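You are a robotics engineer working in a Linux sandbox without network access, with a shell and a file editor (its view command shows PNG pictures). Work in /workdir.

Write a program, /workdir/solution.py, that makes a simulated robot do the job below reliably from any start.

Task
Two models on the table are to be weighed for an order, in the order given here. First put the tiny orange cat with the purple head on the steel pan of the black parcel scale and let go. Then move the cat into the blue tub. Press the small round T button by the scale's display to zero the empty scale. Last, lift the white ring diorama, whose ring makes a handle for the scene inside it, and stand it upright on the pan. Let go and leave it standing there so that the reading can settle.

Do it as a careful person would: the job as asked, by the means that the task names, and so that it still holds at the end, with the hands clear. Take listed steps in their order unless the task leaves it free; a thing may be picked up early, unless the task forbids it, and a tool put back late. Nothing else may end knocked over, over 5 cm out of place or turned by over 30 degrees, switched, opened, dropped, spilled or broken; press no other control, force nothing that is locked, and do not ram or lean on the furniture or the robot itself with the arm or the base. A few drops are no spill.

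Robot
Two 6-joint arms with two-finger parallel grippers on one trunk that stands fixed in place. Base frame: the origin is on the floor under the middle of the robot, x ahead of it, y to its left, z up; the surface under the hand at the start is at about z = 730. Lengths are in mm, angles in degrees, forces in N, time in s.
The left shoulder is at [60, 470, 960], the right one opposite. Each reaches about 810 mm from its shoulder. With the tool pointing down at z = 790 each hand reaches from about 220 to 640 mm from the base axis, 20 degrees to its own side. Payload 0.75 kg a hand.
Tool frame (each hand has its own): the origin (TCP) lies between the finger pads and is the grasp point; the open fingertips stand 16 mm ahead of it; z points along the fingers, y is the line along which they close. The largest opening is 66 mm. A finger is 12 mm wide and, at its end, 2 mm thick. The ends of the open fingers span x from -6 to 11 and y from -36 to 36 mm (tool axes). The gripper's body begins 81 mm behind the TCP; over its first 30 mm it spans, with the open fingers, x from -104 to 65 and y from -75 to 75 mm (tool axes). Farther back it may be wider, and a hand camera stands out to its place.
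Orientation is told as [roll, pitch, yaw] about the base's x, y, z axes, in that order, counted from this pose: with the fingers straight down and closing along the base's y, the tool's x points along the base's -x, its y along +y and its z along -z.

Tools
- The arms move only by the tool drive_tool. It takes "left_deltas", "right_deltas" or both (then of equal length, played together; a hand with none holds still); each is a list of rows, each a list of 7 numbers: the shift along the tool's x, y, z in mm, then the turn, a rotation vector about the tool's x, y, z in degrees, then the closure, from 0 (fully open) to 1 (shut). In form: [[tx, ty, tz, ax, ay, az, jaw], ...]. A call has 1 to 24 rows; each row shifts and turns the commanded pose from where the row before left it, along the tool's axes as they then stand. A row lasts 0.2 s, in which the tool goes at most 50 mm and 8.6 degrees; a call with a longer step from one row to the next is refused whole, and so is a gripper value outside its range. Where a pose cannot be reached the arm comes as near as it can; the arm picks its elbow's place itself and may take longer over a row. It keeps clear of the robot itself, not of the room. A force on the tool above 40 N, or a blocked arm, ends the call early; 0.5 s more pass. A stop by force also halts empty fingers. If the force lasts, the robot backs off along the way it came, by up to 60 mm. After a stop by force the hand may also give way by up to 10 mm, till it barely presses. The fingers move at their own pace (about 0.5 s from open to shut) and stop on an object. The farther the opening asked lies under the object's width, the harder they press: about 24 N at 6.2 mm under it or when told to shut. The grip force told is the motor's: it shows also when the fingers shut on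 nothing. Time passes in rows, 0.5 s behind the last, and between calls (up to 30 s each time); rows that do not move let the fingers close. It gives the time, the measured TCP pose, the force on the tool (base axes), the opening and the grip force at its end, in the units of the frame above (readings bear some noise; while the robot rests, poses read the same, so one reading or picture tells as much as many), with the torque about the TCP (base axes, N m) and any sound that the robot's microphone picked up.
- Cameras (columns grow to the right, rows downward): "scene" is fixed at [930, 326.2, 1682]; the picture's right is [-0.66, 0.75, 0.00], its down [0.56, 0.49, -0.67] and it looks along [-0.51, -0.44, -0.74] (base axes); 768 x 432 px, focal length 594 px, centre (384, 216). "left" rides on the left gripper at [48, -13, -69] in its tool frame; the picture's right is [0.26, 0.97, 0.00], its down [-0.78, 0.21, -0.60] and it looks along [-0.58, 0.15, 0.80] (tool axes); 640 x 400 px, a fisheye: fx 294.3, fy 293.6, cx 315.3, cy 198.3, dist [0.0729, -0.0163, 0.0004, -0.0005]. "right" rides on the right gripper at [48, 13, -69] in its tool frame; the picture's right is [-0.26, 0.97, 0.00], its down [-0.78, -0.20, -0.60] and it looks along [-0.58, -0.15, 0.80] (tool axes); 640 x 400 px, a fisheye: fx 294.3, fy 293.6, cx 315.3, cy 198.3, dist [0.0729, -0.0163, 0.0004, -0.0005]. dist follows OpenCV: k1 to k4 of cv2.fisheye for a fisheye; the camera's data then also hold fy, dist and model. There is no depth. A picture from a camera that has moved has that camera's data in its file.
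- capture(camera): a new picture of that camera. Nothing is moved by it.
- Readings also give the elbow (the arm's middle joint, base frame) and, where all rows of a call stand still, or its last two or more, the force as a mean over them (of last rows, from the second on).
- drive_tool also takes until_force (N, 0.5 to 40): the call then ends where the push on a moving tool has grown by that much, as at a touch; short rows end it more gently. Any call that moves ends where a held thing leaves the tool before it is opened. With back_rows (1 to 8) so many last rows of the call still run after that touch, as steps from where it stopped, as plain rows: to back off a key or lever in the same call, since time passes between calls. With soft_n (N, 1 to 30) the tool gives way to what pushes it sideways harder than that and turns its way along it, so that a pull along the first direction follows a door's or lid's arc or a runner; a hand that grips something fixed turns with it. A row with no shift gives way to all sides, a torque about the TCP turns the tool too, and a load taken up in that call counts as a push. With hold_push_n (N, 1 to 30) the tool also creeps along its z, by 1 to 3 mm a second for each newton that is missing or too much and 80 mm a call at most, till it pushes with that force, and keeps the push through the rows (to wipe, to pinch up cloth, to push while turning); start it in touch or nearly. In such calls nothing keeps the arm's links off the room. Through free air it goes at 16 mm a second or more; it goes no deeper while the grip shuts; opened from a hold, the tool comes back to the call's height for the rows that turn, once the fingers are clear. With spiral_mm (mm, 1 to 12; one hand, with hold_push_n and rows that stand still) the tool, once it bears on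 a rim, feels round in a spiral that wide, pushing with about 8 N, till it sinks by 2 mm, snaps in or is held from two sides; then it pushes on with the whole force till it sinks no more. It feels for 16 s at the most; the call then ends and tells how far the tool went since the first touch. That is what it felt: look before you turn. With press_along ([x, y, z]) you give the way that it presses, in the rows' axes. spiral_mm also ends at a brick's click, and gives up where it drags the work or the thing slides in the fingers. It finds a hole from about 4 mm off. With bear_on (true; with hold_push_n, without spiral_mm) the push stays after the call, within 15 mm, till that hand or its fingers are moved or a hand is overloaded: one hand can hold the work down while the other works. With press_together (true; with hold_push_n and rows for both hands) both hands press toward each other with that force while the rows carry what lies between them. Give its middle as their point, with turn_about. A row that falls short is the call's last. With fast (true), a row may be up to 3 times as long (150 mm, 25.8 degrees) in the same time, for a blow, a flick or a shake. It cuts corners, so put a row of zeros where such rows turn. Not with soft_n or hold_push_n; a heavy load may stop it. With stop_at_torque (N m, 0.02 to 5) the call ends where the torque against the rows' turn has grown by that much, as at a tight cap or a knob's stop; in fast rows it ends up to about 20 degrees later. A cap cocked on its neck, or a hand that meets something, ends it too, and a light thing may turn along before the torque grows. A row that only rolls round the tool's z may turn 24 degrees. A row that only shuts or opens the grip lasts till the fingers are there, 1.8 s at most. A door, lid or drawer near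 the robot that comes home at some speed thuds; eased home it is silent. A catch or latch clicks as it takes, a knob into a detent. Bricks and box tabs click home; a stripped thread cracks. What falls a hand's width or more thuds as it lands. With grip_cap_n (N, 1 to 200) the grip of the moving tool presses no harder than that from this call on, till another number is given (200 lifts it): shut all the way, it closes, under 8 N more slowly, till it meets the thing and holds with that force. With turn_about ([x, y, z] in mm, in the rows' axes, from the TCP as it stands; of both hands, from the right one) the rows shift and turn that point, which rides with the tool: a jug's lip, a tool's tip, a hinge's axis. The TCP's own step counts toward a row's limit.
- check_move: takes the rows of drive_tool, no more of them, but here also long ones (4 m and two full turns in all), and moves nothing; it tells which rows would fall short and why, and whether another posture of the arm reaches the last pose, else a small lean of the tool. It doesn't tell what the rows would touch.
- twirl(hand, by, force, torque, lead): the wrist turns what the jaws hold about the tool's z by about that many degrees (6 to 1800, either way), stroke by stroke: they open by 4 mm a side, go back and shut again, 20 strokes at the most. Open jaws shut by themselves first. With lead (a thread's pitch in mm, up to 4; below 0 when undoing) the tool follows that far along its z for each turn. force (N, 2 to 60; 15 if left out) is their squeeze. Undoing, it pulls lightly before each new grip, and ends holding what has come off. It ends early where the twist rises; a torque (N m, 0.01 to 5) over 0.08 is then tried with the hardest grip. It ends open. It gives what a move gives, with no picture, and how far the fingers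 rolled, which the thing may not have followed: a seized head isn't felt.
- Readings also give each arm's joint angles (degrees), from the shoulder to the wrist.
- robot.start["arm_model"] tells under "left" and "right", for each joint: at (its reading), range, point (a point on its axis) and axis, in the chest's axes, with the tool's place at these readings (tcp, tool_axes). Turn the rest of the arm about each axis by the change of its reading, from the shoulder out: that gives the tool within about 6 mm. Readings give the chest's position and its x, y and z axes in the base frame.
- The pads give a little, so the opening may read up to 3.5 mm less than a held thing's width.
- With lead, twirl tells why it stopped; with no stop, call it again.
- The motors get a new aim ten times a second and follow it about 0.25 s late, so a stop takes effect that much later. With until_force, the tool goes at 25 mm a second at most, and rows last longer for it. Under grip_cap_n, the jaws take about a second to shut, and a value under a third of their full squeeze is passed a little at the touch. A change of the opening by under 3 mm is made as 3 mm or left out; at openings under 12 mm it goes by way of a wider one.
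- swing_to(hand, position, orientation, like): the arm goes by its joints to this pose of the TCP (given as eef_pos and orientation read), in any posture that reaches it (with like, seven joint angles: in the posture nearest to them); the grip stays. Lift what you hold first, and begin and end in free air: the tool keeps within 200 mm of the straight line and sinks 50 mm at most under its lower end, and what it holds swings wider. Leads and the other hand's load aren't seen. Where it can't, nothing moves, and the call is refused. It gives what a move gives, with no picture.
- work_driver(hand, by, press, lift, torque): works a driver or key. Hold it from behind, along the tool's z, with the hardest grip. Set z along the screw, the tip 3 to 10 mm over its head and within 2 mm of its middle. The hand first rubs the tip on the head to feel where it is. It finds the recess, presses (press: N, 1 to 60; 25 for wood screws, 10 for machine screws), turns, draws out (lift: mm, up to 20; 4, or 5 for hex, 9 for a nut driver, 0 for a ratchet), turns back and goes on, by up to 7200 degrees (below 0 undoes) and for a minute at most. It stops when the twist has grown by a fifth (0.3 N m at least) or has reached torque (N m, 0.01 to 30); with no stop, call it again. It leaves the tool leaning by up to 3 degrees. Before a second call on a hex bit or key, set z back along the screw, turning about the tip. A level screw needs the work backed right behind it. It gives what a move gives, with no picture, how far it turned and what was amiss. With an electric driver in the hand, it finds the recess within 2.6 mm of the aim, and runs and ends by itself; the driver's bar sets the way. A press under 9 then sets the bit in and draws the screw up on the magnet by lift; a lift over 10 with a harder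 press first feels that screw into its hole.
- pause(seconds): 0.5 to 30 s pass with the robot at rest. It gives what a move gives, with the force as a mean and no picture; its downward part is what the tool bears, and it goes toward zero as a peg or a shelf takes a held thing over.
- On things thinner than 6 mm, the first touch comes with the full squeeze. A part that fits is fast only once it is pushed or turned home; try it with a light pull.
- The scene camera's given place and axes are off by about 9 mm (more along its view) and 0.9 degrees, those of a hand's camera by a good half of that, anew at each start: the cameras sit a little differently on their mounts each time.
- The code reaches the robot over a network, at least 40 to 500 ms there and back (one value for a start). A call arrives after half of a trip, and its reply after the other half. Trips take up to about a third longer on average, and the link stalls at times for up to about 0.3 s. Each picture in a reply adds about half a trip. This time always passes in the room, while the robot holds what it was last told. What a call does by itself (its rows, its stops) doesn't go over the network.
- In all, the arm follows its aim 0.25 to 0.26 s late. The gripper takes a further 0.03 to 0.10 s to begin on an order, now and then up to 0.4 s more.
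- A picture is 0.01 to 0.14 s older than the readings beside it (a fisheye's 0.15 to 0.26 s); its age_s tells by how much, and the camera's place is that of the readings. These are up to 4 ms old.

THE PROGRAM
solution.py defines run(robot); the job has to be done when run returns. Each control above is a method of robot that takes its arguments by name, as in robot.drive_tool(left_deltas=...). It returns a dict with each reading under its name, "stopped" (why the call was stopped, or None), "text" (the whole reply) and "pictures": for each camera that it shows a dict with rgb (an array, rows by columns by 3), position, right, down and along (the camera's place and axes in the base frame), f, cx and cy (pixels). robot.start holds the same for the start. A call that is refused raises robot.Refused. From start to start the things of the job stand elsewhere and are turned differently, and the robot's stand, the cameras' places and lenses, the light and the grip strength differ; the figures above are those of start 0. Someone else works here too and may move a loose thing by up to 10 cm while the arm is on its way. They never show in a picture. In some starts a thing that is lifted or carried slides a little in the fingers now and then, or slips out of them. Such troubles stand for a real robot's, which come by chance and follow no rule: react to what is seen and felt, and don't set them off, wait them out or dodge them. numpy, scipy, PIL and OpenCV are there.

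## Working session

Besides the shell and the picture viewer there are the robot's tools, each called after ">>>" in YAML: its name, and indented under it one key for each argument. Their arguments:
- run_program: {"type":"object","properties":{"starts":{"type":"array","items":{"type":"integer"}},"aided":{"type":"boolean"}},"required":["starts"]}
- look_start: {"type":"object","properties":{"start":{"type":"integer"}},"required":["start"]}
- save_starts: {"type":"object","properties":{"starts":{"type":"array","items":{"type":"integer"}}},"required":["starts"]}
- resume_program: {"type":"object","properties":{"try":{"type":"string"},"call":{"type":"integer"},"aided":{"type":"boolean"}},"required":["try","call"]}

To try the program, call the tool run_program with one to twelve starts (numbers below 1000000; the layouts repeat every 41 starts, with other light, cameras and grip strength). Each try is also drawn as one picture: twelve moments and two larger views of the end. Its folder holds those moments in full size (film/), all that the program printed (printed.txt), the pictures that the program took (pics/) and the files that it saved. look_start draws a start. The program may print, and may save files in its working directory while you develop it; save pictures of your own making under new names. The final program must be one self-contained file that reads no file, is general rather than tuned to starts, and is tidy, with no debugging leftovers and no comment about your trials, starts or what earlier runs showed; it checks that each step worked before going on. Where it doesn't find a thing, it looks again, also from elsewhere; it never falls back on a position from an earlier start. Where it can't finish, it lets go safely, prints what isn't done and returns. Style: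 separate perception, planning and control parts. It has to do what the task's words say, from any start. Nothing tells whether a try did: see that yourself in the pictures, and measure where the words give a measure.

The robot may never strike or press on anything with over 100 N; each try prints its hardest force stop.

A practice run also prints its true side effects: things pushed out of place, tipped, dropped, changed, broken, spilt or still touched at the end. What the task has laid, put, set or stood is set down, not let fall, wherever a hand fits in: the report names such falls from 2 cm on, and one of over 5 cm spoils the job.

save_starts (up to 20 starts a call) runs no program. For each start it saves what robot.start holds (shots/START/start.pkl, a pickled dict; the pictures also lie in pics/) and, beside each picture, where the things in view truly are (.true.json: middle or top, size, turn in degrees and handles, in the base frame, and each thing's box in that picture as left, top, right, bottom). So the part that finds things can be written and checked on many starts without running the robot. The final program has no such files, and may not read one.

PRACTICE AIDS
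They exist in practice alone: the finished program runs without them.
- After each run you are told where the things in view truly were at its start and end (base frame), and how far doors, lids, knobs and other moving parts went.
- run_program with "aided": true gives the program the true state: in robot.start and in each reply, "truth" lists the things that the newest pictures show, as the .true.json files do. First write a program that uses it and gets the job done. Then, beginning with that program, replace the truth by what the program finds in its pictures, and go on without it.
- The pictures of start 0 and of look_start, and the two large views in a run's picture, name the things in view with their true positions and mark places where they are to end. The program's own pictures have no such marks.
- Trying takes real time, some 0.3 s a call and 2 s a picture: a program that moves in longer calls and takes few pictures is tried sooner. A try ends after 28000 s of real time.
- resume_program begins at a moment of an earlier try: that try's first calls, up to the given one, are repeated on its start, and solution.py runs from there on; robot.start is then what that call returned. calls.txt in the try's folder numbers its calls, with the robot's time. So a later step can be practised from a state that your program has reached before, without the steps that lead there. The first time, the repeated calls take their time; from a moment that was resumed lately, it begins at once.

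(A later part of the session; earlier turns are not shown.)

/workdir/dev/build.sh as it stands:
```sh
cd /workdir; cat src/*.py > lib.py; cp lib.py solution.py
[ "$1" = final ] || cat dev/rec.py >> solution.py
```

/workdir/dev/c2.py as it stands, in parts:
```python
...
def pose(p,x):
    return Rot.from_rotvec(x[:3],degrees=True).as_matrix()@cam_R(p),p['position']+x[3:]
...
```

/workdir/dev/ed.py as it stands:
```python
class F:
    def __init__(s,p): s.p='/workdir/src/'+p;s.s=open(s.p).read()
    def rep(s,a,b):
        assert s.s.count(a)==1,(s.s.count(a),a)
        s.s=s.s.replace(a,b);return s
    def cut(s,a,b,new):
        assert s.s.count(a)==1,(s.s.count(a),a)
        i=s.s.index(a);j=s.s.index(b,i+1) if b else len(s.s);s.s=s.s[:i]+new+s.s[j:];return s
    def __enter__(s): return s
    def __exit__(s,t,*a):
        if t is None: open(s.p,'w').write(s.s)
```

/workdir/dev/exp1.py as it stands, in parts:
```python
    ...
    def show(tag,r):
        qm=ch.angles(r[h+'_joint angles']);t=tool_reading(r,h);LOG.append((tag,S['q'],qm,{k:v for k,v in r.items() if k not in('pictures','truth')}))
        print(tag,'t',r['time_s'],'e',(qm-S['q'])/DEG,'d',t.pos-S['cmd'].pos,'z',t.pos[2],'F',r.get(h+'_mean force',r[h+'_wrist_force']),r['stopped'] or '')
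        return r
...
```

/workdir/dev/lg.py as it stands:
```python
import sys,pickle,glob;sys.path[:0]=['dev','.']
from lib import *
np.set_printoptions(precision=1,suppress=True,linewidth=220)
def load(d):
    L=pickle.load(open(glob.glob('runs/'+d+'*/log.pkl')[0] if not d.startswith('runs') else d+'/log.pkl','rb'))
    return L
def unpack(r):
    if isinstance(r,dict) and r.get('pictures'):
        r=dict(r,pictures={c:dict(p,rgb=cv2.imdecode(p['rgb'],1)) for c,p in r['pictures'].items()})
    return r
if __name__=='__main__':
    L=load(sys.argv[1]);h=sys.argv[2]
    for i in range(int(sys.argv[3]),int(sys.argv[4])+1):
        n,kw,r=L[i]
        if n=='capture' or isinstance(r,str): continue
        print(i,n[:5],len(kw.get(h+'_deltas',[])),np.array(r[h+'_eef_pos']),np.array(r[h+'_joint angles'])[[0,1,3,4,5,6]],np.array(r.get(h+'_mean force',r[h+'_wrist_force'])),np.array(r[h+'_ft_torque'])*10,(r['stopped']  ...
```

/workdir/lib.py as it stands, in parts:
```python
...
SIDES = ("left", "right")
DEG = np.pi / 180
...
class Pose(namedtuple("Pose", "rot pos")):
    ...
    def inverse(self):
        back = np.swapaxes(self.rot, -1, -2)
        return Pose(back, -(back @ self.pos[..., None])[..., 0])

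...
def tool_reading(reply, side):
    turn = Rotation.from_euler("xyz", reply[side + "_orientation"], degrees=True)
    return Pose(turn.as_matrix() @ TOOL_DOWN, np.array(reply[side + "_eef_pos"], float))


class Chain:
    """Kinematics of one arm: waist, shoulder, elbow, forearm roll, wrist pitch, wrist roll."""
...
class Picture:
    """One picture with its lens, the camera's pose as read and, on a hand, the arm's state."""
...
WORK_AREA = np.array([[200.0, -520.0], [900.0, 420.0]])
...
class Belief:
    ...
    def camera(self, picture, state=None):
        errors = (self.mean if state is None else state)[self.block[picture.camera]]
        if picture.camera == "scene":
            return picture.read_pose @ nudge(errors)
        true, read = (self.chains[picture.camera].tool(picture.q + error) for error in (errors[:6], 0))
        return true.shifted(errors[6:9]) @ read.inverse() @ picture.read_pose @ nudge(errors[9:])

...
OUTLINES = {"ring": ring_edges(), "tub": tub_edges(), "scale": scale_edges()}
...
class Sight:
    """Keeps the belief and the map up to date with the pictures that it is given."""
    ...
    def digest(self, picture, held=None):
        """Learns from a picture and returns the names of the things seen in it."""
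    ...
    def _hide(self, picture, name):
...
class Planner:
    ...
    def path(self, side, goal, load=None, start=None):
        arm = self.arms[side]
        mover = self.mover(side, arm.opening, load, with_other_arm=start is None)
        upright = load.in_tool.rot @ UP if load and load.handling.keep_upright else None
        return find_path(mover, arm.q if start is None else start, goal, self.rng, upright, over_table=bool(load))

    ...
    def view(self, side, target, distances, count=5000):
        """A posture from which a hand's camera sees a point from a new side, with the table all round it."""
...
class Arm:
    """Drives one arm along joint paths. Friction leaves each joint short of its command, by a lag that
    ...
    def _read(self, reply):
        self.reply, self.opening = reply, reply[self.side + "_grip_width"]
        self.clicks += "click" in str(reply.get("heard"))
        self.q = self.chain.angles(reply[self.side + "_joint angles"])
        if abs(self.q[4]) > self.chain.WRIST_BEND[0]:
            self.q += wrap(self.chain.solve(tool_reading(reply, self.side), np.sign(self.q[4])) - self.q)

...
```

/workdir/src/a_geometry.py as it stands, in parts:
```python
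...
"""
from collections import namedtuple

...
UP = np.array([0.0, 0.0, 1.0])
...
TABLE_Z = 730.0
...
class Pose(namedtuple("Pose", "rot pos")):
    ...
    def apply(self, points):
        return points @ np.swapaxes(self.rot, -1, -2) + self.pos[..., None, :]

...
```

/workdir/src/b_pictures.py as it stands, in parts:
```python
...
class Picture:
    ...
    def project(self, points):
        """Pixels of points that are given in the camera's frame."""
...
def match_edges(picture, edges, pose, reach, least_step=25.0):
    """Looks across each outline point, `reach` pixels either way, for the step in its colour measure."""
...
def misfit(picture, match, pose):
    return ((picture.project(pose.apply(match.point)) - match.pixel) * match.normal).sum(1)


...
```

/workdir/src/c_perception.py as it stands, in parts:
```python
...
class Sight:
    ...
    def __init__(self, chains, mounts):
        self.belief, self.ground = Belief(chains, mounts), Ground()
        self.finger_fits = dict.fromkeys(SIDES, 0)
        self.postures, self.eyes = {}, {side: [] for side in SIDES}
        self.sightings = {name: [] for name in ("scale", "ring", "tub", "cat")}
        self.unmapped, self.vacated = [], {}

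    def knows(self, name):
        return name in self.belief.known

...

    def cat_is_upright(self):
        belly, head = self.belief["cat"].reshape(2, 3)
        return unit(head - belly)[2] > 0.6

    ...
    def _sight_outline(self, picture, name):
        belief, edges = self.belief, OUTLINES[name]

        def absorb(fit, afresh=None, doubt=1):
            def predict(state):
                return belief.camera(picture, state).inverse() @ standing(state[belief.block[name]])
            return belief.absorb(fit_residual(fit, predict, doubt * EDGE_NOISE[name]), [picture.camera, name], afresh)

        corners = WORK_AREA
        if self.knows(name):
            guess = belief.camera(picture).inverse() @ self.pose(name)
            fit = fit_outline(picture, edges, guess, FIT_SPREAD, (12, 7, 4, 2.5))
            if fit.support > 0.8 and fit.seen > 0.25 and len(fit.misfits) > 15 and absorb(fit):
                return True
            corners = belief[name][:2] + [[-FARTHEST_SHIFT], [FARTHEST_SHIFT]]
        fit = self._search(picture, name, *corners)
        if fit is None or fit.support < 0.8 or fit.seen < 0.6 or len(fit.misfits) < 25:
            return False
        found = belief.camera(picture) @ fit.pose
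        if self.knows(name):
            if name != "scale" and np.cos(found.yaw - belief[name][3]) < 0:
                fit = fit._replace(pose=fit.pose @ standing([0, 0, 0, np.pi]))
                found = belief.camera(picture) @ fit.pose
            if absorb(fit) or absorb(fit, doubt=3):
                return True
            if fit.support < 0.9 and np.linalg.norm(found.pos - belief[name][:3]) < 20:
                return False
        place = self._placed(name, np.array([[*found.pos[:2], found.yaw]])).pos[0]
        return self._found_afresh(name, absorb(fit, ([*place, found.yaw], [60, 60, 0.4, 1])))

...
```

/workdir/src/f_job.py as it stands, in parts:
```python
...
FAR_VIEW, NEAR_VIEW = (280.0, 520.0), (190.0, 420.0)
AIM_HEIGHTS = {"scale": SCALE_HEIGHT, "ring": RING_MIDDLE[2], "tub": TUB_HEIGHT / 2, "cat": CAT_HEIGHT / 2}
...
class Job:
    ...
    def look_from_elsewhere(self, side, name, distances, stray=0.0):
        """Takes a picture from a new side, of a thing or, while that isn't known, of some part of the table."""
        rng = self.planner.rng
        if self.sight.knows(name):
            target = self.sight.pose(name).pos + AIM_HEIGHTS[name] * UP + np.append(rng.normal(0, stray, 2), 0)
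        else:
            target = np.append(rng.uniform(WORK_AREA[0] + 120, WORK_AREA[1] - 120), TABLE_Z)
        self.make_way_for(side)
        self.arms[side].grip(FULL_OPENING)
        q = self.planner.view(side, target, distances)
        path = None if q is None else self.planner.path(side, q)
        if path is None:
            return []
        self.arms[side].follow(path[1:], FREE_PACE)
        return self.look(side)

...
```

```bash
cd /workdir && cat src/b_pictures.py
```

```text
# ======================================================================================
# Perception: pictures and the outlines of the things
# ======================================================================================

def whiteness(r, g, b):
    dimmest, brightest = np.minimum(np.minimum(r, g), b), np.maximum(np.maximum(r, g), b)
    return 1.8 * np.minimum(dimmest, 100) * dimmest / (brightest + 1) + 0.4 * dimmest


# Colour measures in which a thing stands out from the wooden top, whatever the exposure.
CHANNELS = {
    "dark": lambda r, g, b: b - 2 * r,
    "bright": lambda r, g, b: g,
    "black": lambda r, g, b: -r,
    "white": whiteness,
    "blue": lambda r, g, b: b - r,
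}


class Picture:
    """One picture with its lens, the camera's pose as read and, on a hand, the arm's state."""

    def __init__(self, camera, data, q=None, opening=None):
        self.camera, self.q, self.opening = camera, q, opening
        self.rgb = np.asarray(data["rgb"])
        axes = np.stack([data["right"], data["down"], data["along"]], 1)
        self.read_pose = Pose(nearest_rotation(axes), np.array(data["position"], float))
        self.focal = np.array([data["f"], data.get("fy", data["f"])])
        self.centre = np.array([data["cx"], data["cy"]])
        self.fisheye = np.array(data["dist"]) if data.get("model") == "fisheye" else None
        self.hidden = np.zeros(self.rgb.shape[:2], np.uint8)
        self._channels = {}

    def channel(self, name):
        if name not in self._channels:
            smooth = cv2.GaussianBlur(self.rgb.astype(np.float32), (0, 0), 0.7)
            self._channels[name] = CHANNELS[name](*cv2.split(smooth))
        return self._channels[name]

    def _stretch(self, angle):
        return 1 + np.polyval(np.append(self.fisheye[::-1], 0), angle ** 2)

    def project(self, points):
        """Pixels of points that are given in the camera's frame."""
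        side = np.hypot(points[..., 0], points[..., 1]) + 1e-9
        if self.fisheye is None:
            gain = 1 / np.maximum(points[..., 2], 1e-3)
        else:
            angle = np.minimum(np.arctan2(side, points[..., 2]), 1.5)
            gain = angle * self._stretch(angle) / side
        return points[..., :2] * gain[..., None] * self.focal + self.centre

    def rays(self, pixels):
        """Unit directions in the camera's frame."""
        flat = (np.asarray(pixels, float) - self.centre) / self.focal
        radius = np.linalg.norm(flat, axis=-1, keepdims=True) + 1e-9
        angle = np.arctan(radius)
        if self.fisheye is not None:
            for _ in range(10):
                angle = radius / self._stretch(angle)
        return np.concatenate([flat / radius * np.sin(angle), np.cos(angle)], -1)

    @staticmethod
    def nearest(image, pixels):
        col = np.clip(pixels[..., 0] + 0.5, 0, image.shape[1] - 1).astype(int)
        row = np.clip(pixels[..., 1] + 0.5, 0, image.shape[0] - 1).astype(int)
        return image[row, col]

    def inside(self, pixels):
        size = np.array(self.rgb.shape[1::-1])
        framed = ((pixels > 2) & (pixels < size - 3)).all(-1)
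        if self.fisheye is not None:
            framed &= np.linalg.norm(pixels - self.centre, axis=-1) < 0.53 * size[0]
        return framed

    def shows(self, pixels):
        return self.inside(pixels) & (self.nearest(self.hidden, pixels) == 0)

    def hide(self, points, grow=3):
        """Marks the part of the picture that a convex body covers (points in the camera's frame)."""
        hull = cv2.convexHull(np.clip(self.project(points), -5000, 5000).astype(np.int32))
        cv2.fillConvexPoly(self.hidden, hull, 1)
        cv2.polylines(self.hidden, [hull], True, 1, 2 * grow + 1)


class Edges(namedtuple("Edges", "point along face_a face_b outward channel")):
    """Points on a thing's edges. An edge shows as an outline where just one of its faces is seen;
    there its colour measure drops in the outward direction."""

    @staticmethod
    def of(point, along, face_a, face_b, channel, outward=None):
        outward = np.add(face_a, face_b) if outward is None else outward
        vectors = [np.broadcast_to(unit(v), point.shape) for v in (along, face_a, face_b, outward)]
        return Edges(point, *vectors, np.full(len(point), channel, object))

    @staticmethod
    def join(parts):
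        return Edges(*(np.concatenate(column) for column in zip(*parts)))

    def pick(self, index):
        return Edges(*(column[index] for column in self))

    def on_outline(self, eye):
        """Which points lie on the outline, for eyes (..., 3) in the thing's frame."""
        sees = [eye @ face.T > (self.point * face).sum(1) for face in (self.face_a, self.face_b)]
        return sees[0] != sees[1]


def rounded_rectangle(half_x, half_y, radius, spacing, z=0.0):
    """Points on a level rounded rectangle, and their outward normals."""
    points, normals = [], []
    for quarter, (ahead, aside) in enumerate([(half_x, half_y), (half_y, half_x)] * 2):
        count = max(2, round(2 * (aside - radius) / spacing))
        run = (np.arange(count) + 0.5) / count * 2 - 1
        bend = np.array([22.5, 67.5] if radius else []) * DEG
        corner = np.stack([np.cos(bend), np.sin(bend), 0 * bend], 1)
        turn = rot_z(quarter * np.pi / 2)
        points += [grid_of([ahead], run * (aside - radius), [z]) @ turn.T,
                   (corner * radius + [ahead - radius, aside - radius, z]) @ turn.T]
        normals += [np.tile(turn[:, 0], (count, 1)), corner @ turn.T]
    return np.vstack(points), np.vstack(normals)


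def marking(points, normals, channel):
    """The border of something printed on a level face."""
    return Edges.of(points, np.cross(UP, normals), UP, -UP, channel, normals)


# The scale's frame: origin on the table under its middle, x from the display to the far end.
SCALE_HALF = np.array([110.0, 85.0])
SCALE_HEIGHT, SCALE_PLATE, SCALE_CORNER = 18.0, 4.0, 20.5
PAN_MIDDLE = np.array([18.0, 0.0, SCALE_HEIGHT])
PAN_HALF = np.array([70.0, 73.0])
DISPLAY_MIDDLE = np.array([-86.0, 0.0, 20.0])
DISPLAY_HALF = np.array([12.3, 30.3])
BUTTON_TOP = np.array([-86.0, -55.0, 21.0])
BUTTON_RADIUS = 8.7

# The ring's frame: origin on the table under its middle, y along its axis.
RING_RADIUS, RING_HALF_WIDTH, RING_WALL = 95.0, 22.0, 8.0
RING_MIDDLE = np.array([0.0, 0.0, 103.0])
RING_FOOT_HALF = np.array([55.0, 32.0, 4.0])

# The tub's frame: origin on the table under its middle, y along its length.
TUB_HALF = np.array([90.0, 125.0])
TUB_HEIGHT, TUB_TAPER, TUB_CORNER, TUB_FLOOR = 80.0, 8.0, 14.0, 4.0

# A finger, in the tool's frame: its tip edge and how its sides flare with the distance from the tip.
FINGER_TIP_Z = 16.0
FINGER_TIP_X = (-0.6, 9.15)
FINGER_FLARE_X = (-0.363, 0.2)
FINGER_TIP_THICKNESS = 2.15
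FINGER_FLARE_Y = (0.1, 0.433)


def scale_edges():
    """The plate's lower edge is used only from nearly above: from the side it merges with its shadow."""
    top, normal = rounded_rectangle(*SCALE_HALF, SCALE_CORNER, 9.0, SCALE_HEIGHT)
    display, facing = rounded_rectangle(*DISPLAY_HALF, 0.0, 5.0)
    around = rot_z(np.arange(12) * np.pi / 6)[..., 0]
    along = np.cross(UP, normal)
    return Edges.join([Edges.of(top, along, UP, normal, "dark"),
                       Edges.of(top - SCALE_PLATE * UP, along, normal - 0.3 * UP, normal, "dark"),
                       marking(display + DISPLAY_MIDDLE, facing, "bright"),
                       marking(around * BUTTON_RADIUS + BUTTON_TOP, around, "bright")])


def ring_edges():
    """The band's lower part is left out where it would be seen against the white foot."""
    step, axis = 5 * DEG, np.array([0.0, 1.0, 0.0])
    angle = np.arange(-140 * DEG, 141 * DEG, step)
    radial, before, after = (rot_y(angle + shift)[..., 2] for shift in (0, -step / 2, step / 2))
    band = RING_MIDDLE + RING_RADIUS * radial
    rims = [Edges.of(band + side * RING_HALF_WIDTH * axis, np.cross(axis, radial), radial, side * axis, "white")
            for side in (-1, 1)]
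    horizons = [Edges.of(band + across * RING_HALF_WIDTH * axis, axis, before, after, "white")
                .pick(np.abs(angle) < 105 * DEG) for across in np.linspace(-0.8, 0.8, 5)]
    return Edges.join(rims + horizons)


def tub_edges():
    top, normal = rounded_rectangle(*TUB_HALF, TUB_CORNER, 12.0, TUB_HEIGHT)
    wall, along = normal * TUB_HEIGHT - UP * TUB_TAPER, np.cross(UP, normal)
    return Edges.join([Edges.of(top, along, UP, unit(wall), "blue"),
                       Edges.of(top - TUB_HEIGHT * UP - TUB_TAPER * normal, along, -UP, unit(wall), "blue")])


def finger_line(side, opening, depth, front, outer):
    """Points on one of a finger's four long edges, at these distances from its tip."""
    depth = np.asarray(depth, float)
    across = opening / 2 + outer * FINGER_TIP_THICKNESS + FINGER_FLARE_Y[outer] * depth
    return np.stack([FINGER_TIP_X[front] + FINGER_FLARE_X[front] * depth, side * across, FINGER_TIP_Z - depth], -1)


def finger_hulls(opening):
    """Convex pieces that make up the two fingers, each as points along its edges."""
    hulls = []
    for side in (-1, 1):
        hulls.append(np.vstack([finger_line(side, opening, np.linspace(0, 90, 10), front, outer)
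                                for front in (0, 1) for outer in (0, 1)]))
        knuckle = grid_of([5, 27], [6, 20, 34], [-29, -45, -70])
        hulls.append((knuckle + [0, opening / 2, 0]) * [1, side, 1])
    return hulls


def finger_edges(opening):
    """The fingers' outline as a hand's own camera sees it."""
    parts, to_camera = [], np.array([1.0, 0.0, -1.0])
    for side in (-1, 1):
        ends = [finger_line(side, opening, 0, front, 0) for front in (0, 1)]
        lines = [(np.linspace(*ends, 7)[1:-1], [0, -side, 1]),
                 (finger_line(side, opening, np.linspace(3, 50, 14), 0, 0), [-1, -side, 0]),
                 (finger_line(side, opening, np.linspace(3, 36, 12), 1, 1), [1, 0.3 * side, 0.3])]
        parts += [Edges.of(line, line[-1] - line[0], to_camera, -to_camera, "black", outward)
                  for line, outward in lines]
    return Edges.join(parts)


# ======================================================================================
# Perception: fitting an outline to a picture
# ======================================================================================

Match = namedtuple("Match", "point pixel normal found")


def match_edges(picture, edges, pose, reach, least_step=25.0):
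    """Looks across each outline point, `reach` pixels either way, for the step in its colour measure."""
    edges = edges.pick(edges.on_outline(pose.inverse().pos))
    pixel, ahead, beside = (picture.project(pose.apply(edges.point + 0.1 * shift))
                            for shift in (0, edges.along, edges.outward))
    normal = unit((ahead - pixel)[:, ::-1] * [1, -1])
    normal *= np.where(((beside - pixel) * normal).sum(1) < 0, -1, 1)[:, None]
    offsets = np.arange(-reach - 1.5, reach + 1.6, 0.25)
    probes = pixel[:, None] + normal[:, None] * offsets[:, None]
    profile = np.zeros(probes.shape[:2])
    for name in set(edges.channel):
        rows = edges.channel == name
        profile[rows] = ndimage.map_coordinates(picture.channel(name), probes[rows].T[::-1], order=1, mode="nearest").T
    step = (profile[:, :-10] - profile[:, 10:]) * picture.shows(probes[:, 5:-5])
    best = (step * (1 - 0.3 * (offsets[5:-5] / reach) ** 2)).argmax(1)
    found = (step[np.arange(len(best)), best] > least_step) & (best > 0) & (best < step.shape[1] - 1)
    seen = picture.shows(pixel)
    return Match(edges.point[seen], (pixel + normal * offsets[best + 5, None])[seen], normal[seen], found[seen])


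def misfit(picture, match, pose):
    return ((picture.project(pose.apply(match.point)) - match.pixel) * match.normal).sum(1)


def misfit_slopes(picture, match, pose):
    """How the misfits change with a small turn and shift in the camera's frame."""
    points = pose.apply(match.point)
    moved = picture.project(points[:, None] + 0.01 * np.eye(3)) - picture.project(points)[:, None]
    gradient = (moved * match.normal[:, None]).sum(2) / 0.01
    return np.hstack([np.cross(points, gradient), gradient])


Fit = namedtuple("Fit", "pose support seen slopes misfits")


def fit_outline(picture, edges, guess, spread, reaches):
    """Refines a thing's pose in the camera's frame. `spread` says how far it may turn and shift
    about its own origin. The support is the share of the outline in view that the picture confirms."""
    pose = guess
    for reach in reaches:
        match = match_edges(picture, edges, pose, reach)
        width = max(reach / 4, 0.6)
        for _ in range(4):
            error = misfit(picture, match, pose)
            weight = match.found / np.sqrt(1 + (error / width) ** 2) / width
            lever = np.cross(pose.pos, pose.rot.T).T
            own = np.block([[pose.rot, np.zeros((3, 3))], [lever, pose.rot]])
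            away = guess.inverse() @ pose
            system = np.vstack([misfit_slopes(picture, match, pose) @ own * weight[:, None], np.diag(1 / spread)])
            target = np.concatenate([error * weight, np.append(vector_of_rot(away.rot), away.pos) / spread])
            pose = pose @ nudge(-np.linalg.lstsq(system, target, rcond=None)[0])
    error = misfit(picture, match, pose)
    good = match.found & (np.abs(error) < 1.3)
    whole = max(edges.on_outline(pose.inverse().pos).sum(), 1)
    return Fit(pose, good.sum() / max(len(good), 1), len(good) / whole,
               misfit_slopes(picture, match, pose)[good], error[good])


def outline_score(picture, edges, poses, probe):
    """For many poses: how well the colour drops from `probe` mm inside the outline to as far outside."""
    active = edges.on_outline(poses.inverse().pos)
    inner, outer = (picture.project(poses.apply(edges.point + side * probe * edges.outward)) for side in (-1, 1))
    step = np.zeros(active.shape)
    for name in set(edges.channel):
        cols, image = edges.channel == name, picture.channel(name)
        step[:, cols] = picture.nearest(image, inner[:, cols]) - picture.nearest(image, outer[:, cols])
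    usable = active & picture.shows(inner) & picture.shows(outer)
    merit = np.clip(step / 50, -0.5, 1) - 0.25
    return (merit * usable).sum(1) / np.maximum(active.sum(1), 1)


def search_outline(picture, edges, poses, probe, keep):
    """The best few of many poses in the camera's frame, no two of them alike."""
    scores = np.concatenate([outline_score(picture, edges, poses.pick(slice(i, i + 3000)), probe)
                             for i in range(0, len(poses.pos), 3000)] + [np.zeros(0)])
    best = []
    while len(best) < keep and scores.size and scores.max() > 0.03:
        top = poses.pick(scores.argmax())
        best.append(top)
        alike = np.abs((poses.rot[:, :, 0] * top.rot[:, 0]).sum(1)) > np.cos(25 * DEG)
        scores[alike & (np.linalg.norm(poses.pos - top.pos, axis=1) < 30)] = 0
    return best
```

```bash
cd /workdir && cat > dev/k19.py <<'E'
from lg import *
L=load('runs/025_start163')
ims=[]
st=unpack(L[0][2])
sel=[('scene',st),('right',st)]+[(L[i][1]['camera'],unpack(L[i][2])) for i in (7,10,14,17,49,53,68)]
for c,r in sel:
    im=r['pictures'][c]['rgb'];ims.append(cv2.resize(im,(640,400)))
M=np.vstack([np.hstack(ims[i:i+3]) for i in(0,3,6)])
cv2.imwrite('/tmp/m163.png',M[...,::-1])
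E
OMP_NUM_THREADS=1 python3 dev/k19.py
```

```text
(no output)
```

View /tmp/m163.png

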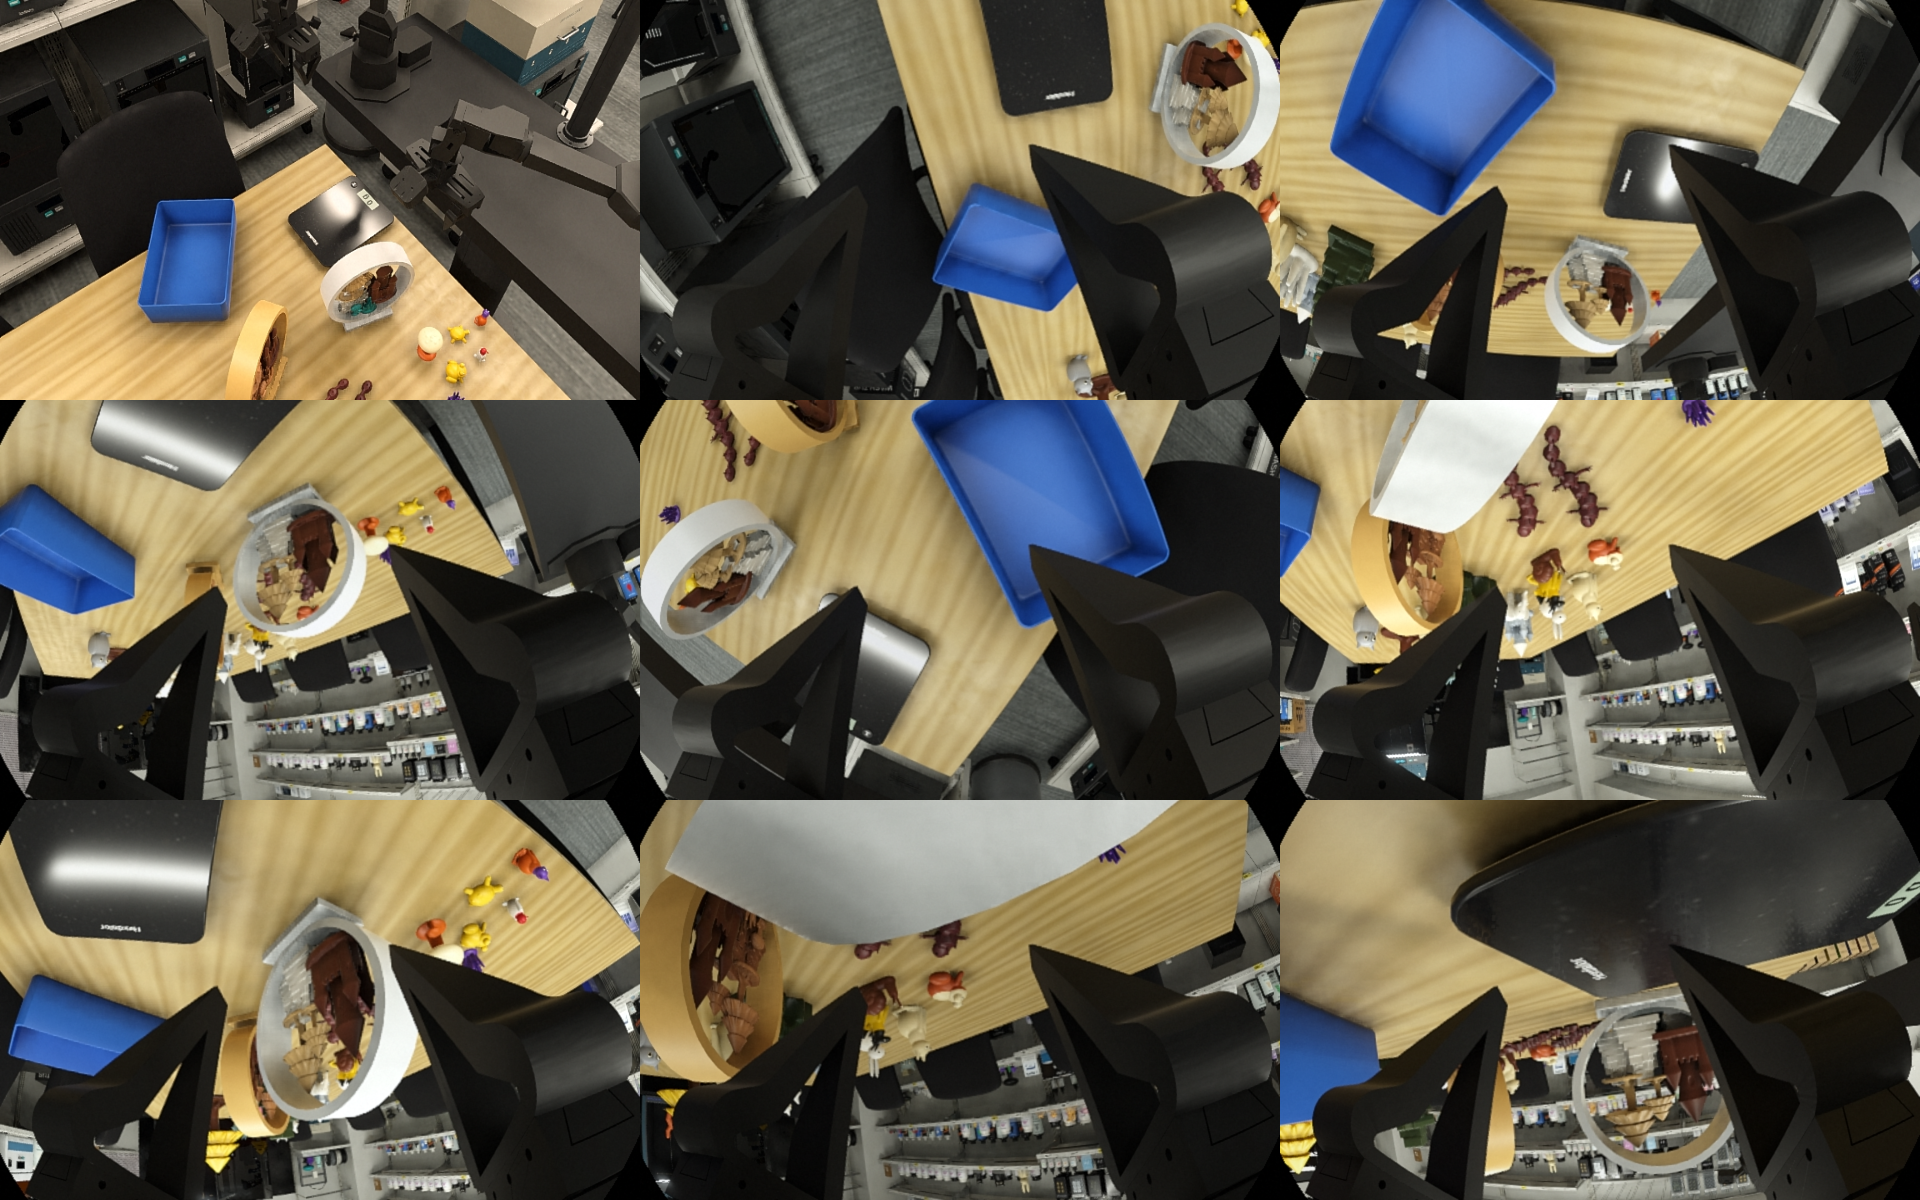

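```bash
cd /workdir && cat > dev/k20.py <<'E'
from lg import *
import lib
L=load(sys.argv[1]);name=sys.argv[2];upto=int(sys.argv[3])
st=unpack(L[0][2]);ch={h:Chain(st['arm_model'][h],np.array(st['chest position'])) for h in SIDES}
class R: start=st
arms={h:Arm(R,h,ch[h]) for h in SIDES}
def pic(c,r): a=arms.get(c);return Picture(c,r['pictures'][c],a and a.q,a and a.opening)
S=Sight(ch,{h:tool_reading(st,h).inverse()@pic(h,st).read_pose for h in SIDES})
os_=Sight._search
def s2(s,p,n,lo,hi):
    f=os_(s,p,n,lo,hi)
    if n==name or name=='all':
        if f is None: print('   ',n,'none')
        else:
            w=s.belief.camera(p)@f.pose;print('   ',n,'support %.2f seen %.2f n %d'%(f.support,f.seen,len(f.misfits)),w.pos,round(w.yaw/DEG))
    return f
Sight._search=s2
for c in('scene',*SIDES): print(0,c);print('  ->',S.digest(pic(c,st)))
for i,(n,kw,r) in enumerate(L[:upto]):
    if i==0 or isinstance(r,str): continue
    if n=='capture': print(i,kw['camera']);print('  ->',S.digest(pic(kw['camera'],unpack(r))))
    else:
        for h in SIDES: arms[h]._read(r)
E
OMP_NUM_THREADS=1 python3 dev/k20.py runs/025_start163 scale 62 | uniq
```

```text
0 scene
    scale support 0.48 seen 1.00 n 48 [ 682.3 -444.1  719.7] 143
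    scale support 0.72 seen 1.00 n 62 [ 377.7 -224.7  724.8] 1
  -> ['tub', 'cat']
0 left
    scale support 1.00 seen 0.31 n 31 [ 363.4 -203.9  725.9] 2
    scale support 1.00 seen 0.32 n 32 [ 370.  -210.7  728.7] 1
  -> ['ring', 'cat']
0 right
    scale support 1.00 seen 0.39 n 48 [ 414.3 -214.3  719.4] -1
    scale support 1.00 seen 0.39 n 48 [ 378.1 -220.5  713.4] 1
  -> ['tub']
7 right
    scale support 0.49 seen 0.84 n 44 [ 402.4 -263.8  728.7] 91
    scale support 1.00 seen 0.21 n 18 [ 356.8 -220.4  727.3] -2
  -> ['tub', 'cat']
10 right
    scale support 0.49 seen 1.00 n 42 [819.  292.  730.7] 153
    scale support 1.00 seen 0.32 n 39 [ 359.3 -219.9  728.9] 0
  -> ['ring', 'tub', 'cat']
14 right
    scale support 0.90 seen 0.37 n 35 [ 366.9 -213.   729.5] -1
    scale support 0.90 seen 0.37 n 35 [ 363.9 -219.3  729.4] -1
  -> ['tub']
17 right
    scale support 0.38 seen 1.01 n 33 [650.5 -27.9 745.2] 149
    scale support 0.21 seen 0.41 n 9 [636.3  81.5 732.1] 49
  -> ['ring', 'tub']
21 left
    scale support 0.91 seen 0.22 n 20 [ 328.8 -224.6  725.2] 22
    scale support 1.00 seen 0.30 n 30 [ 362.2 -218.9  727.5] -2
  -> ['ring', 'cat']
24 left
    scale support 0.60 seen 0.95 n 48 [ 372.9 -408.4  726.5] -151
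    scale support 0.53 seen 1.00 n 52 [ 686.6 -525.7  748.1] 0
  -> ['ring', 'tub']
27 left
    scale support 0.65 seen 1.00 n 55 [ 892.5 -363.6  729.6] 142
    scale support 0.61 seen 0.65 n 39 [ 898.8 -390.7  735.5] 50
  -> ['ring', 'tub', 'cat']
31 left
    scale support 0.60 seen 0.30 n 18 [ 694.2 -419.1  728.6] -173
    scale support 0.62 seen 0.29 n 18 [ 690.6 -431.9  725.1] -174
  -> ['tub', 'cat']
35 left
    scale support 0.53 seen 0.67 n 30 [ 356.8 -199.1  736.8] 96
    scale support 0.56 seen 0.40 n 19 [ 396.8 -190.1  733.6] 166
  -> ['ring', 'tub', 'cat']
39 left
    scale support 0.21 seen 0.46 n 12 [432.   22.9 731.1] 160
    scale support 0.50 seen 0.30 n 15 [ 683.3 -390.9  742.2] 29
  -> ['ring', 'tub']
40 scene
    scale support 0.71 seen 1.00 n 61 [ 364.2 -220.6  727.2] 0
    scale support 0.71 seen 1.00 n 61 [ 364.3 -220.9  726.3] 0
  -> ['tub']
43 left
    scale support 0.62 seen 0.90 n 58 [ 369.2 -219.8  730.2] -1
    scale support 0.84 seen 0.52 n 46 [ 372.9 -221.5  726.1] 178
  -> ['tub']
44 scene
    scale support 0.73 seen 1.00 n 63 [ 363.6 -222.3  724.5] -1
    scale support 0.73 seen 1.00 n 63 [ 362.8 -222.   726.1] 0
  -> ['ring', 'tub', 'cat']
49 right
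    scale support 1.00 seen 0.35 n 43 [ 363.6 -220.7  727.7] -1
    scale support 1.00 seen 0.35 n 43 [ 367.3 -217.9  726.6] -1
  -> ['ring', 'tub', 'cat']
50 scene
    scale support 0.72 seen 1.00 n 62 [ 364.1 -220.6  728.5] 1
    scale support 0.70 seen 1.00 n 60 [ 362.1 -223.3  725.5] -1
  -> ['ring', 'tub', 'cat']
53 right
    scale support 0.24 seen 0.85 n 22 [790.3 -71.4 729.2] -11
    scale support 0.22 seen 0.81 n 19 [857.1 334.7 727.6] 58
  -> ['ring']
54 scene
    scale support 0.45 seen 1.00 n 47 [ 659.9 -400.5  728.6] 56
    scale support 0.42 seen 1.00 n 44 [ 683.4 -406.   731.1] 53
  -> ['tub', 'cat']
59 left
    scale support 0.65 seen 0.65 n 36 [ 768.6 -234.2  712.2] 1
    scale support 0.66 seen 0.66 n 37 [ 769.6 -242.7  710.7] 1
  -> ['ring']
60 scene
    scale support 0.72 seen 1.00 n 62 [ 362.9 -221.2  727.7] 0
    scale support 0.72 seen 1.00 n 62 [ 361.4 -223.4  724.8] -1
  -> ['ring', 'tub', 'cat']
```

```bash
cd /workdir && cat >> dev/k20.py <<'E'
if len(sys.argv)>4:
    p=pic('scene',st);S._hide(p,'ring');f=os_(S,p,name,*WORK_AREA);m=match_edges(p,OUTLINES[name],f.pose,2.5);e=misfit(p,m,f.pose);px=p.project(f.pose.apply(m.point))
    lo=(px.min(0)-15).astype(int);hi=(px.max(0)+15).astype(int);k=6
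    im=cv2.resize(p.rgb[lo[1]:hi[1],lo[0]:hi[0]],None,fx=k,fy=k,interpolation=cv2.INTER_CUBIC)[...,::-1].copy()
    for a,fo,er in zip(px,m.found,e): cv2.circle(im,tuple(((a-lo+.5)*k).astype(int).tolist()),3,(0,255,0) if fo and abs(er)<1.3 else (0,0,255),-1)
    cv2.imwrite('/tmp/fit.png',im)
E
OMP_NUM_THREADS=1 python3 dev/k20.py runs/025_start163 scale 1 x >/dev/null
```

```text
(no output)
```

View /tmp/fit.png

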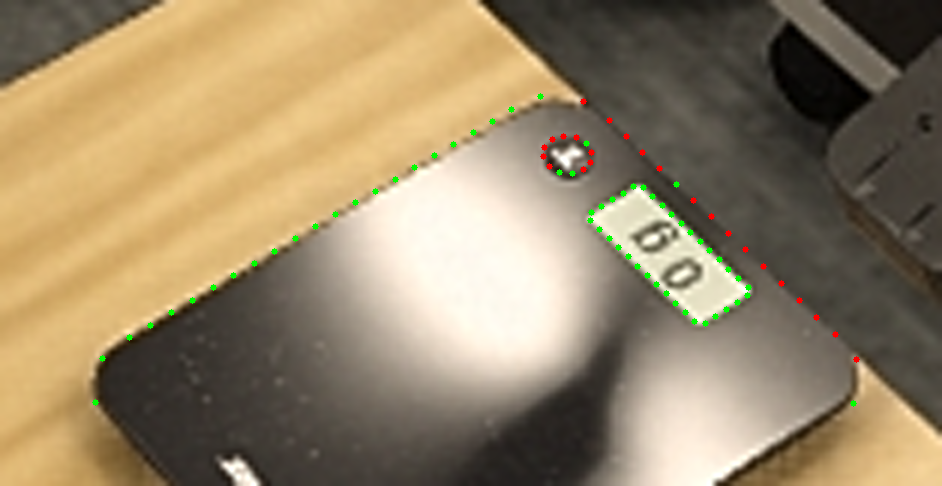

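```bash
cd /workdir && python3 - <<'E'
import sys;sys.path.insert(0,'/workdir/dev')
from ed import F
with F('c_perception.py') as f:
    f.rep('''        self.unmapped, self.vacated = [], {}
''','''        self.glimpses = {name: deque(maxlen=6) for name in self.sightings}
        self.unmapped, self.vacated = [], {}
''')
    f.rep('''        if fit is None or fit.support < 0.8 or fit.seen < 0.6 or len(fit.misfits) < 25:
            return False
        found = belief.camera(picture) @ fit.pose
''','''        if fit is None or fit.support < 0.68 or len(fit.misfits) < 25:
            return False
        found = belief.camera(picture) @ fit.pose
        if fit.support < 0.8 or fit.seen < 0.6:
            self.glimpses[name].append(found.pos[:2])
            return False
''')
    f.rep('''    def cat_is_upright(self):''','''    def whereabouts(self, name, rng):
        """Where to look for a thing. While its place isn't known, that is mostly where a part of it seemed to show."""
        if self.knows(name):
            return self.pose(name).pos
        if self.glimpses[name] and rng.random() < 0.8:
            return np.append(rng.choice(list(self.glimpses[name])), TABLE_Z)
        return np.append(rng.uniform(WORK_AREA[0] + 120, WORK_AREA[1] - 120), TABLE_Z)

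    def cat_is_upright(self):''')
with F('f_job.py') as f:
    f.rep('''        """Takes a picture from a new side, of a thing or, while that isn't known, of some part of the table."""
        rng = self.planner.rng
        if self.sight.knows(name):
            target = self.sight.pose(name).pos + AIM_HEIGHTS[name] * UP + np.append(rng.normal(0, stray, 2), 0)
        else:
            target = np.append(rng.uniform(WORK_AREA[0] + 120, WORK_AREA[1] - 120), TABLE_Z)
''','''        """Takes a picture, from a new side, of the place where a thing is or may be."""
        rng = self.planner.rng
        target = self.sight.whereabouts(name, rng) + np.append(rng.normal(0, stray, 2), AIM_HEIGHTS[name])
''')
    f.rep('''        q = self.planner.view(side, target, distances)
''','''        q = self.planner.view(side, target, distances if self.sight.knows(name) else FAR_VIEW)
''')
with F('a_geometry.py') as f:
    f.rep('from collections import namedtuple','from collections import deque, namedtuple')
E
sh dev/build.sh; sed -n 1,40p src/a_geometry.py; ls shots | tr '\n' ' '; ls shots/0 shots/0/pics
```

```text
"""Weigh two models: cat onto the scale, cat into the tub, zero the scale, ring onto the scale.

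Parts: geometry (kinematics, shapes), perception (pictures to poses), planning (grasps and
paths), control (moving the arms) and the job itself. Lengths are in mm, angles in radians.
"""
from collections import deque, namedtuple

import cv2
import numpy as np
from scipy import ndimage
from scipy.sparse.csgraph import dijkstra
from scipy.spatial.transform import Rotation

# ======================================================================================
# Geometry
# ======================================================================================

SIDES = ("left", "right")
DEG = np.pi / 180
UP = np.array([0.0, 0.0, 1.0])
TOOL_DOWN = np.diag([-1.0, 1.0, -1.0])
TABLE_Z = 730.0
FULL_OPENING = 66.0


def rot_about(axis, angle):
    """Rotation matrices about coordinate axis 0, 1 or 2, for an array of angles."""
    angle = np.asarray(angle, float)
    i, j = (axis + 1) % 3, (axis + 2) % 3
    rot = np.zeros(angle.shape + (3, 3))
    rot[..., axis, axis] = 1
    rot[..., i, i] = rot[..., j, j] = np.cos(angle)
    rot[..., j, i] = np.sin(angle)
    rot[..., i, j] = -np.sin(angle)
    return rot


def rot_y(angle):
    return rot_about(1, angle)

0 1 10 11 12 13 14 15 16 17 18 19 2 20 21 22 23 24 25 26 27 28 29 3 30 31 32 33 34 35 36 37 38 39 4 40 41 42 43 44 45 46 47 48 49 5 50 51 52 53 54 55 56 57 58 59 6 7 8 9 shots/0:
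pics
start.pkl

shots/0/pics:
000_left.json
000_left.png
000_left.true.json
000_right.json
000_right.png
000_right.true.json
000_scene.json
000_scene.png
000_scene.true.json
```

```bash
cd /workdir && for d in runs/025_*; do awk -v d=$d '/feel over/{s=s sprintf(" %s", $5)} / lower /{print substr(d,15), $4,$7, s; s=""}' $d/notes.txt; done | cut -c1-150; grep -n -A32 "set_down right pos \[ 6" runs/025_start175/notes.txt | grep -v digest | cut -c1-150
```

```text
153 11 16.9,  -0.7 -3.6 -6.6 -9.9 -14.3 -14.4 -14.3
153 8 37.3,  -4.8 -10.2 -10.8 -13.5 -16.4 -20.7 -24.7 -25.2
153 8 6.0,  0.1 -1.6 -5.1 -6.3 -6.3
153 11 16.9,  -0.4 -4.2 -7.5 -10.0 -12.7 -16.0 -18.1 -18.2 -18.8
156 12 18.0,  1.1 -1.9 -4.5 -7.3 -10.4 -13.4 -16.4 -16.5 -16.4
156 12 17.3,  0.4 -2.7 -5.8 -8.7 -11.5 -14.9 -16.8 -16.8
156 8 37.0,  4.3 1.1 -2.1 -4.7 -8.3 -10.4 -14.0 -16.6
156 8 6.0,  -0.6 -3.6 -5.5 -6.2 -6.2
156 12 17.2,  -1.1 -3.9 -6.3 -9.3 -12.7 -14.2 -14.4
158 12 17.1,  -1.1 -4.1 -7.0 -10.4 -12.8 -15.3 -15.5 -15.4
158 12 18.7,  -3.3 -4.7 -7.9 -11.0 -14.7 -17.5 -20.4 -20.4 -20.5
158 8 6.0,  0.9 -1.6 -4.0 -6.3 -6.4 -6.5
158 11 16.9,  -0.4 -3.3 -6.9 -9.9 -12.9 -15.5 -16.2 -16.2
164 11 16.9,  -0.4 -2.0 -4.8 -8.0 -10.7 -14.9 -17.3 -17.4 -17.3
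164 16 31.2,  1.5 -0.0 -4.2 -7.8 -12.6 -14.7 -17.0 -20.1 -25.5 -27.9 -28.8 -28.7
164 8 6.0,  -0.2 -2.8 -5.7 -6.6 -6.8
164 11 16.9,  0.4 -2.1 -5.5 -8.0 -11.3 -14.4 -15.8 -15.8
169 12 17.2,  0.5 -3.7 -5.4 -9.2 -12.8 -15.1 -15.1 -15.4
169 11 37.2,  -3.0 -6.1 -9.4 -10.6 -13.9 -18.7 -21.7 -24.3 -27.3 -30.3 -33.0
169 8 6.0,  -0.7 -2.8 -5.7 -6.5 -6.5
169 12 17.3,  -1.5 -4.6 -5.8 -11.3 -13.1 -14.9 -15.1 -15.1
173 12 17.4,  1.9 -3.5 -5.0 -8.1 -10.2 -15.5 -17.3 -17.8 -18.0
173 12 18.1,  0.2 -4.1 -7.0 -9.8 -12.5 -16.8 -18.6 -19.0 -19.0
173 8 6.0,  -1.9 -4.0 -5.8 -6.2 -6.2
173 12 17.3,  0.3 -3.5 -6.5 -9.2 -11.7 -14.2 -14.4 -14.5
175 12 17.1,  1.1 -2.6 -5.0 -6.5 -6.6 -6.6
175 8 37.6,  -1.4 -4.1 -7.8 -9.8 -12.9 -20.9 -24.0 -24.6
175 8 6.0,  0.1 -3.3 -5.8 -6.7 -6.8
175 11 17.0,  -3.1 -6.6 -6.8 -8.6 -8.7
177 11 16.9,  0.5 -3.6 -8.3 -9.7 -12.6 -14.9 -18.8 -20.1 -20.1
177 10 37.1,  0.8 -0.2 -3.6 -8.7 -11.9 -13.6 -16.4 -18.8 -21.9 -23.8
177 8 6.0,  -0.3 -3.6 -6.0 -6.2 -6.2
177 11 16.8,  2.9 -1.8 -2.9 -4.6 -7.8 -11.1 -14.0 -15.4 -15.6
178 12 18.0,  0.1 -2.0 -4.9 -9.7 -13.5 -15.1 -18.5 -18.6 -18.7
178 11 16.9,  -0.3 -2.8 -5.3 -9.1 -10.7 -10.7
178 12 18.4,  1.9 -3.6 -7.4 -9.2 -11.3 -14.6 -14.9 -15.2
178 8 6.0,  -0.1 -3.5 -5.3 -6.6 -6.7
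178 11 16.8,  0.8 -1.5 -5.1 -8.4 -10.7 -10.9 -12.3
181 12 18.0,  -1.5 -6.5 -9.3 -10.6 -13.3 -15.9 -16.7 -16.5
181 11 16.8,  0.5 -2.4 -4.8 -7.9 -11.0 -14.3 -15.7 -15.9
181 9 37.6,  0.3 -5.2 -6.8 -13.1 -16.4 -18.9 -21.8 -25.6 -27.8
181 8 6.0,  -0.4 -3.4 -5.7 -7.2 -7.3
181 11 16.8,  -0.7 -2.4 -6.1 -9.0 -12.0 -14.5 -14.7 -15.2
183 12 17.5,  1.9 -0.8 -3.3 -6.6 -10.3 -12.2 -15.7 -17.0 -17.1
183 10 37.1,  -2.7 -6.1 -9.1 -13.1 -15.4 -21.5 -25.4 -28.7 -31.1 -36.5
183 8 6.0,  0.4 -2.6 -5.1 -6.5 -6.5
183 12 17.3,  4.0 0.7 -2.9 -5.2 -8.4 -11.1 -13.9 -15.1 -15.2
136:[109 t279] set_down right pos [ 697.7 -273.1  791.7] az/tilt [10. 30.] q [19.9 69.5 40.6 -9.2 38.7 14.6] nodes 4 (0.5s)
137-[111 t286] follow right pace 26 err [0.9 0.1 4.1] F [-20. -12.   0.] elbow 53 w 14.7 
140-[115 t293] follow right pace 26 err [-1.5 -0.2 -0.4] F [-19.  -8.   1.] elbow 45 w 14.5 
142-[117 t298] follow right pace 26 err [ 0.5 -0.5  0.5] F [7. 2. 6.] elbow 39 w 14.5 
144-[119 t299] follow right pace 10 err [-0.8 -0.6 -0.4] F [ 7.  2. -1.] elbow 40 w 14.5 
145-[120 t302] follow right pace 10 err [ 0.4  0.1 -1.4] F [6. 2. 6.] elbow 40 w 14.5 
146-[120 t302]    feel over -1.4 z 809.2 Fz 5.8
147-[121 t303]    feel over -4.1 z 806.5 Fz 4.6
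148-[122 t304]    feel over -7.8 z 802.8 Fz 5.2
149-[123 t305]    feel over -9.8 z 800.8 Fz 5.4
150-[124 t306]    feel over -12.9 z 797.7 Fz 4.0
151-[125 t307]    feel over -20.9 z 789.7 Fz 6.2
152-[126 t309]    feel over -24.0 z 786.6 Fz 6.4
153-[127 t310]    feel over -24.6 z 786.0 Fz 8.9
154-[127 t310] lower 8 steps, room 37.6, at -24.6 of first, -3.6 over last 
155-[128 t312] grip right 48 -> 47.6 
156-[129 t315] follow right pace 10 err [ 0.8 -0.5 -0.6] F [-4. -2. -8.] elbow 39 w 48.1 
158-[131 t316] grip right 66 -> 66.0 
159-[131 t316] view right [ 695.3 -274.3  754. ] -> [  19.5   59.4   41.9   -8.5   55.2 -163.5] (0.3s)
160-[131 t316] path right 3 (0.0s)
161-[133 t326] follow right pace 45 err [-1.6 -0.  -1.8] F [20.  7. -6.] elbow 42 w 66.0 
163-[135 t329] press right pos [ 333.  -227.2  766.1] az/tilt [50.  0.] q [ 44.   37.5 105.1  -2.1  36.5  -4.8] (0.1s)
164-[135 t329] grip right 66 -> 66.0 
165-[135 t329] path right 2 (0.0s)
166-[136 t333] follow right pace 45 err [1.4 0.2 0.1] F [24. 11. -4.] elbow 57 w 66.0 
168-[138 t336] follow right pace 45 err [-0.4  1.3  0.2] F [16. 10. -6.] elbow 73 w 66.0 
```

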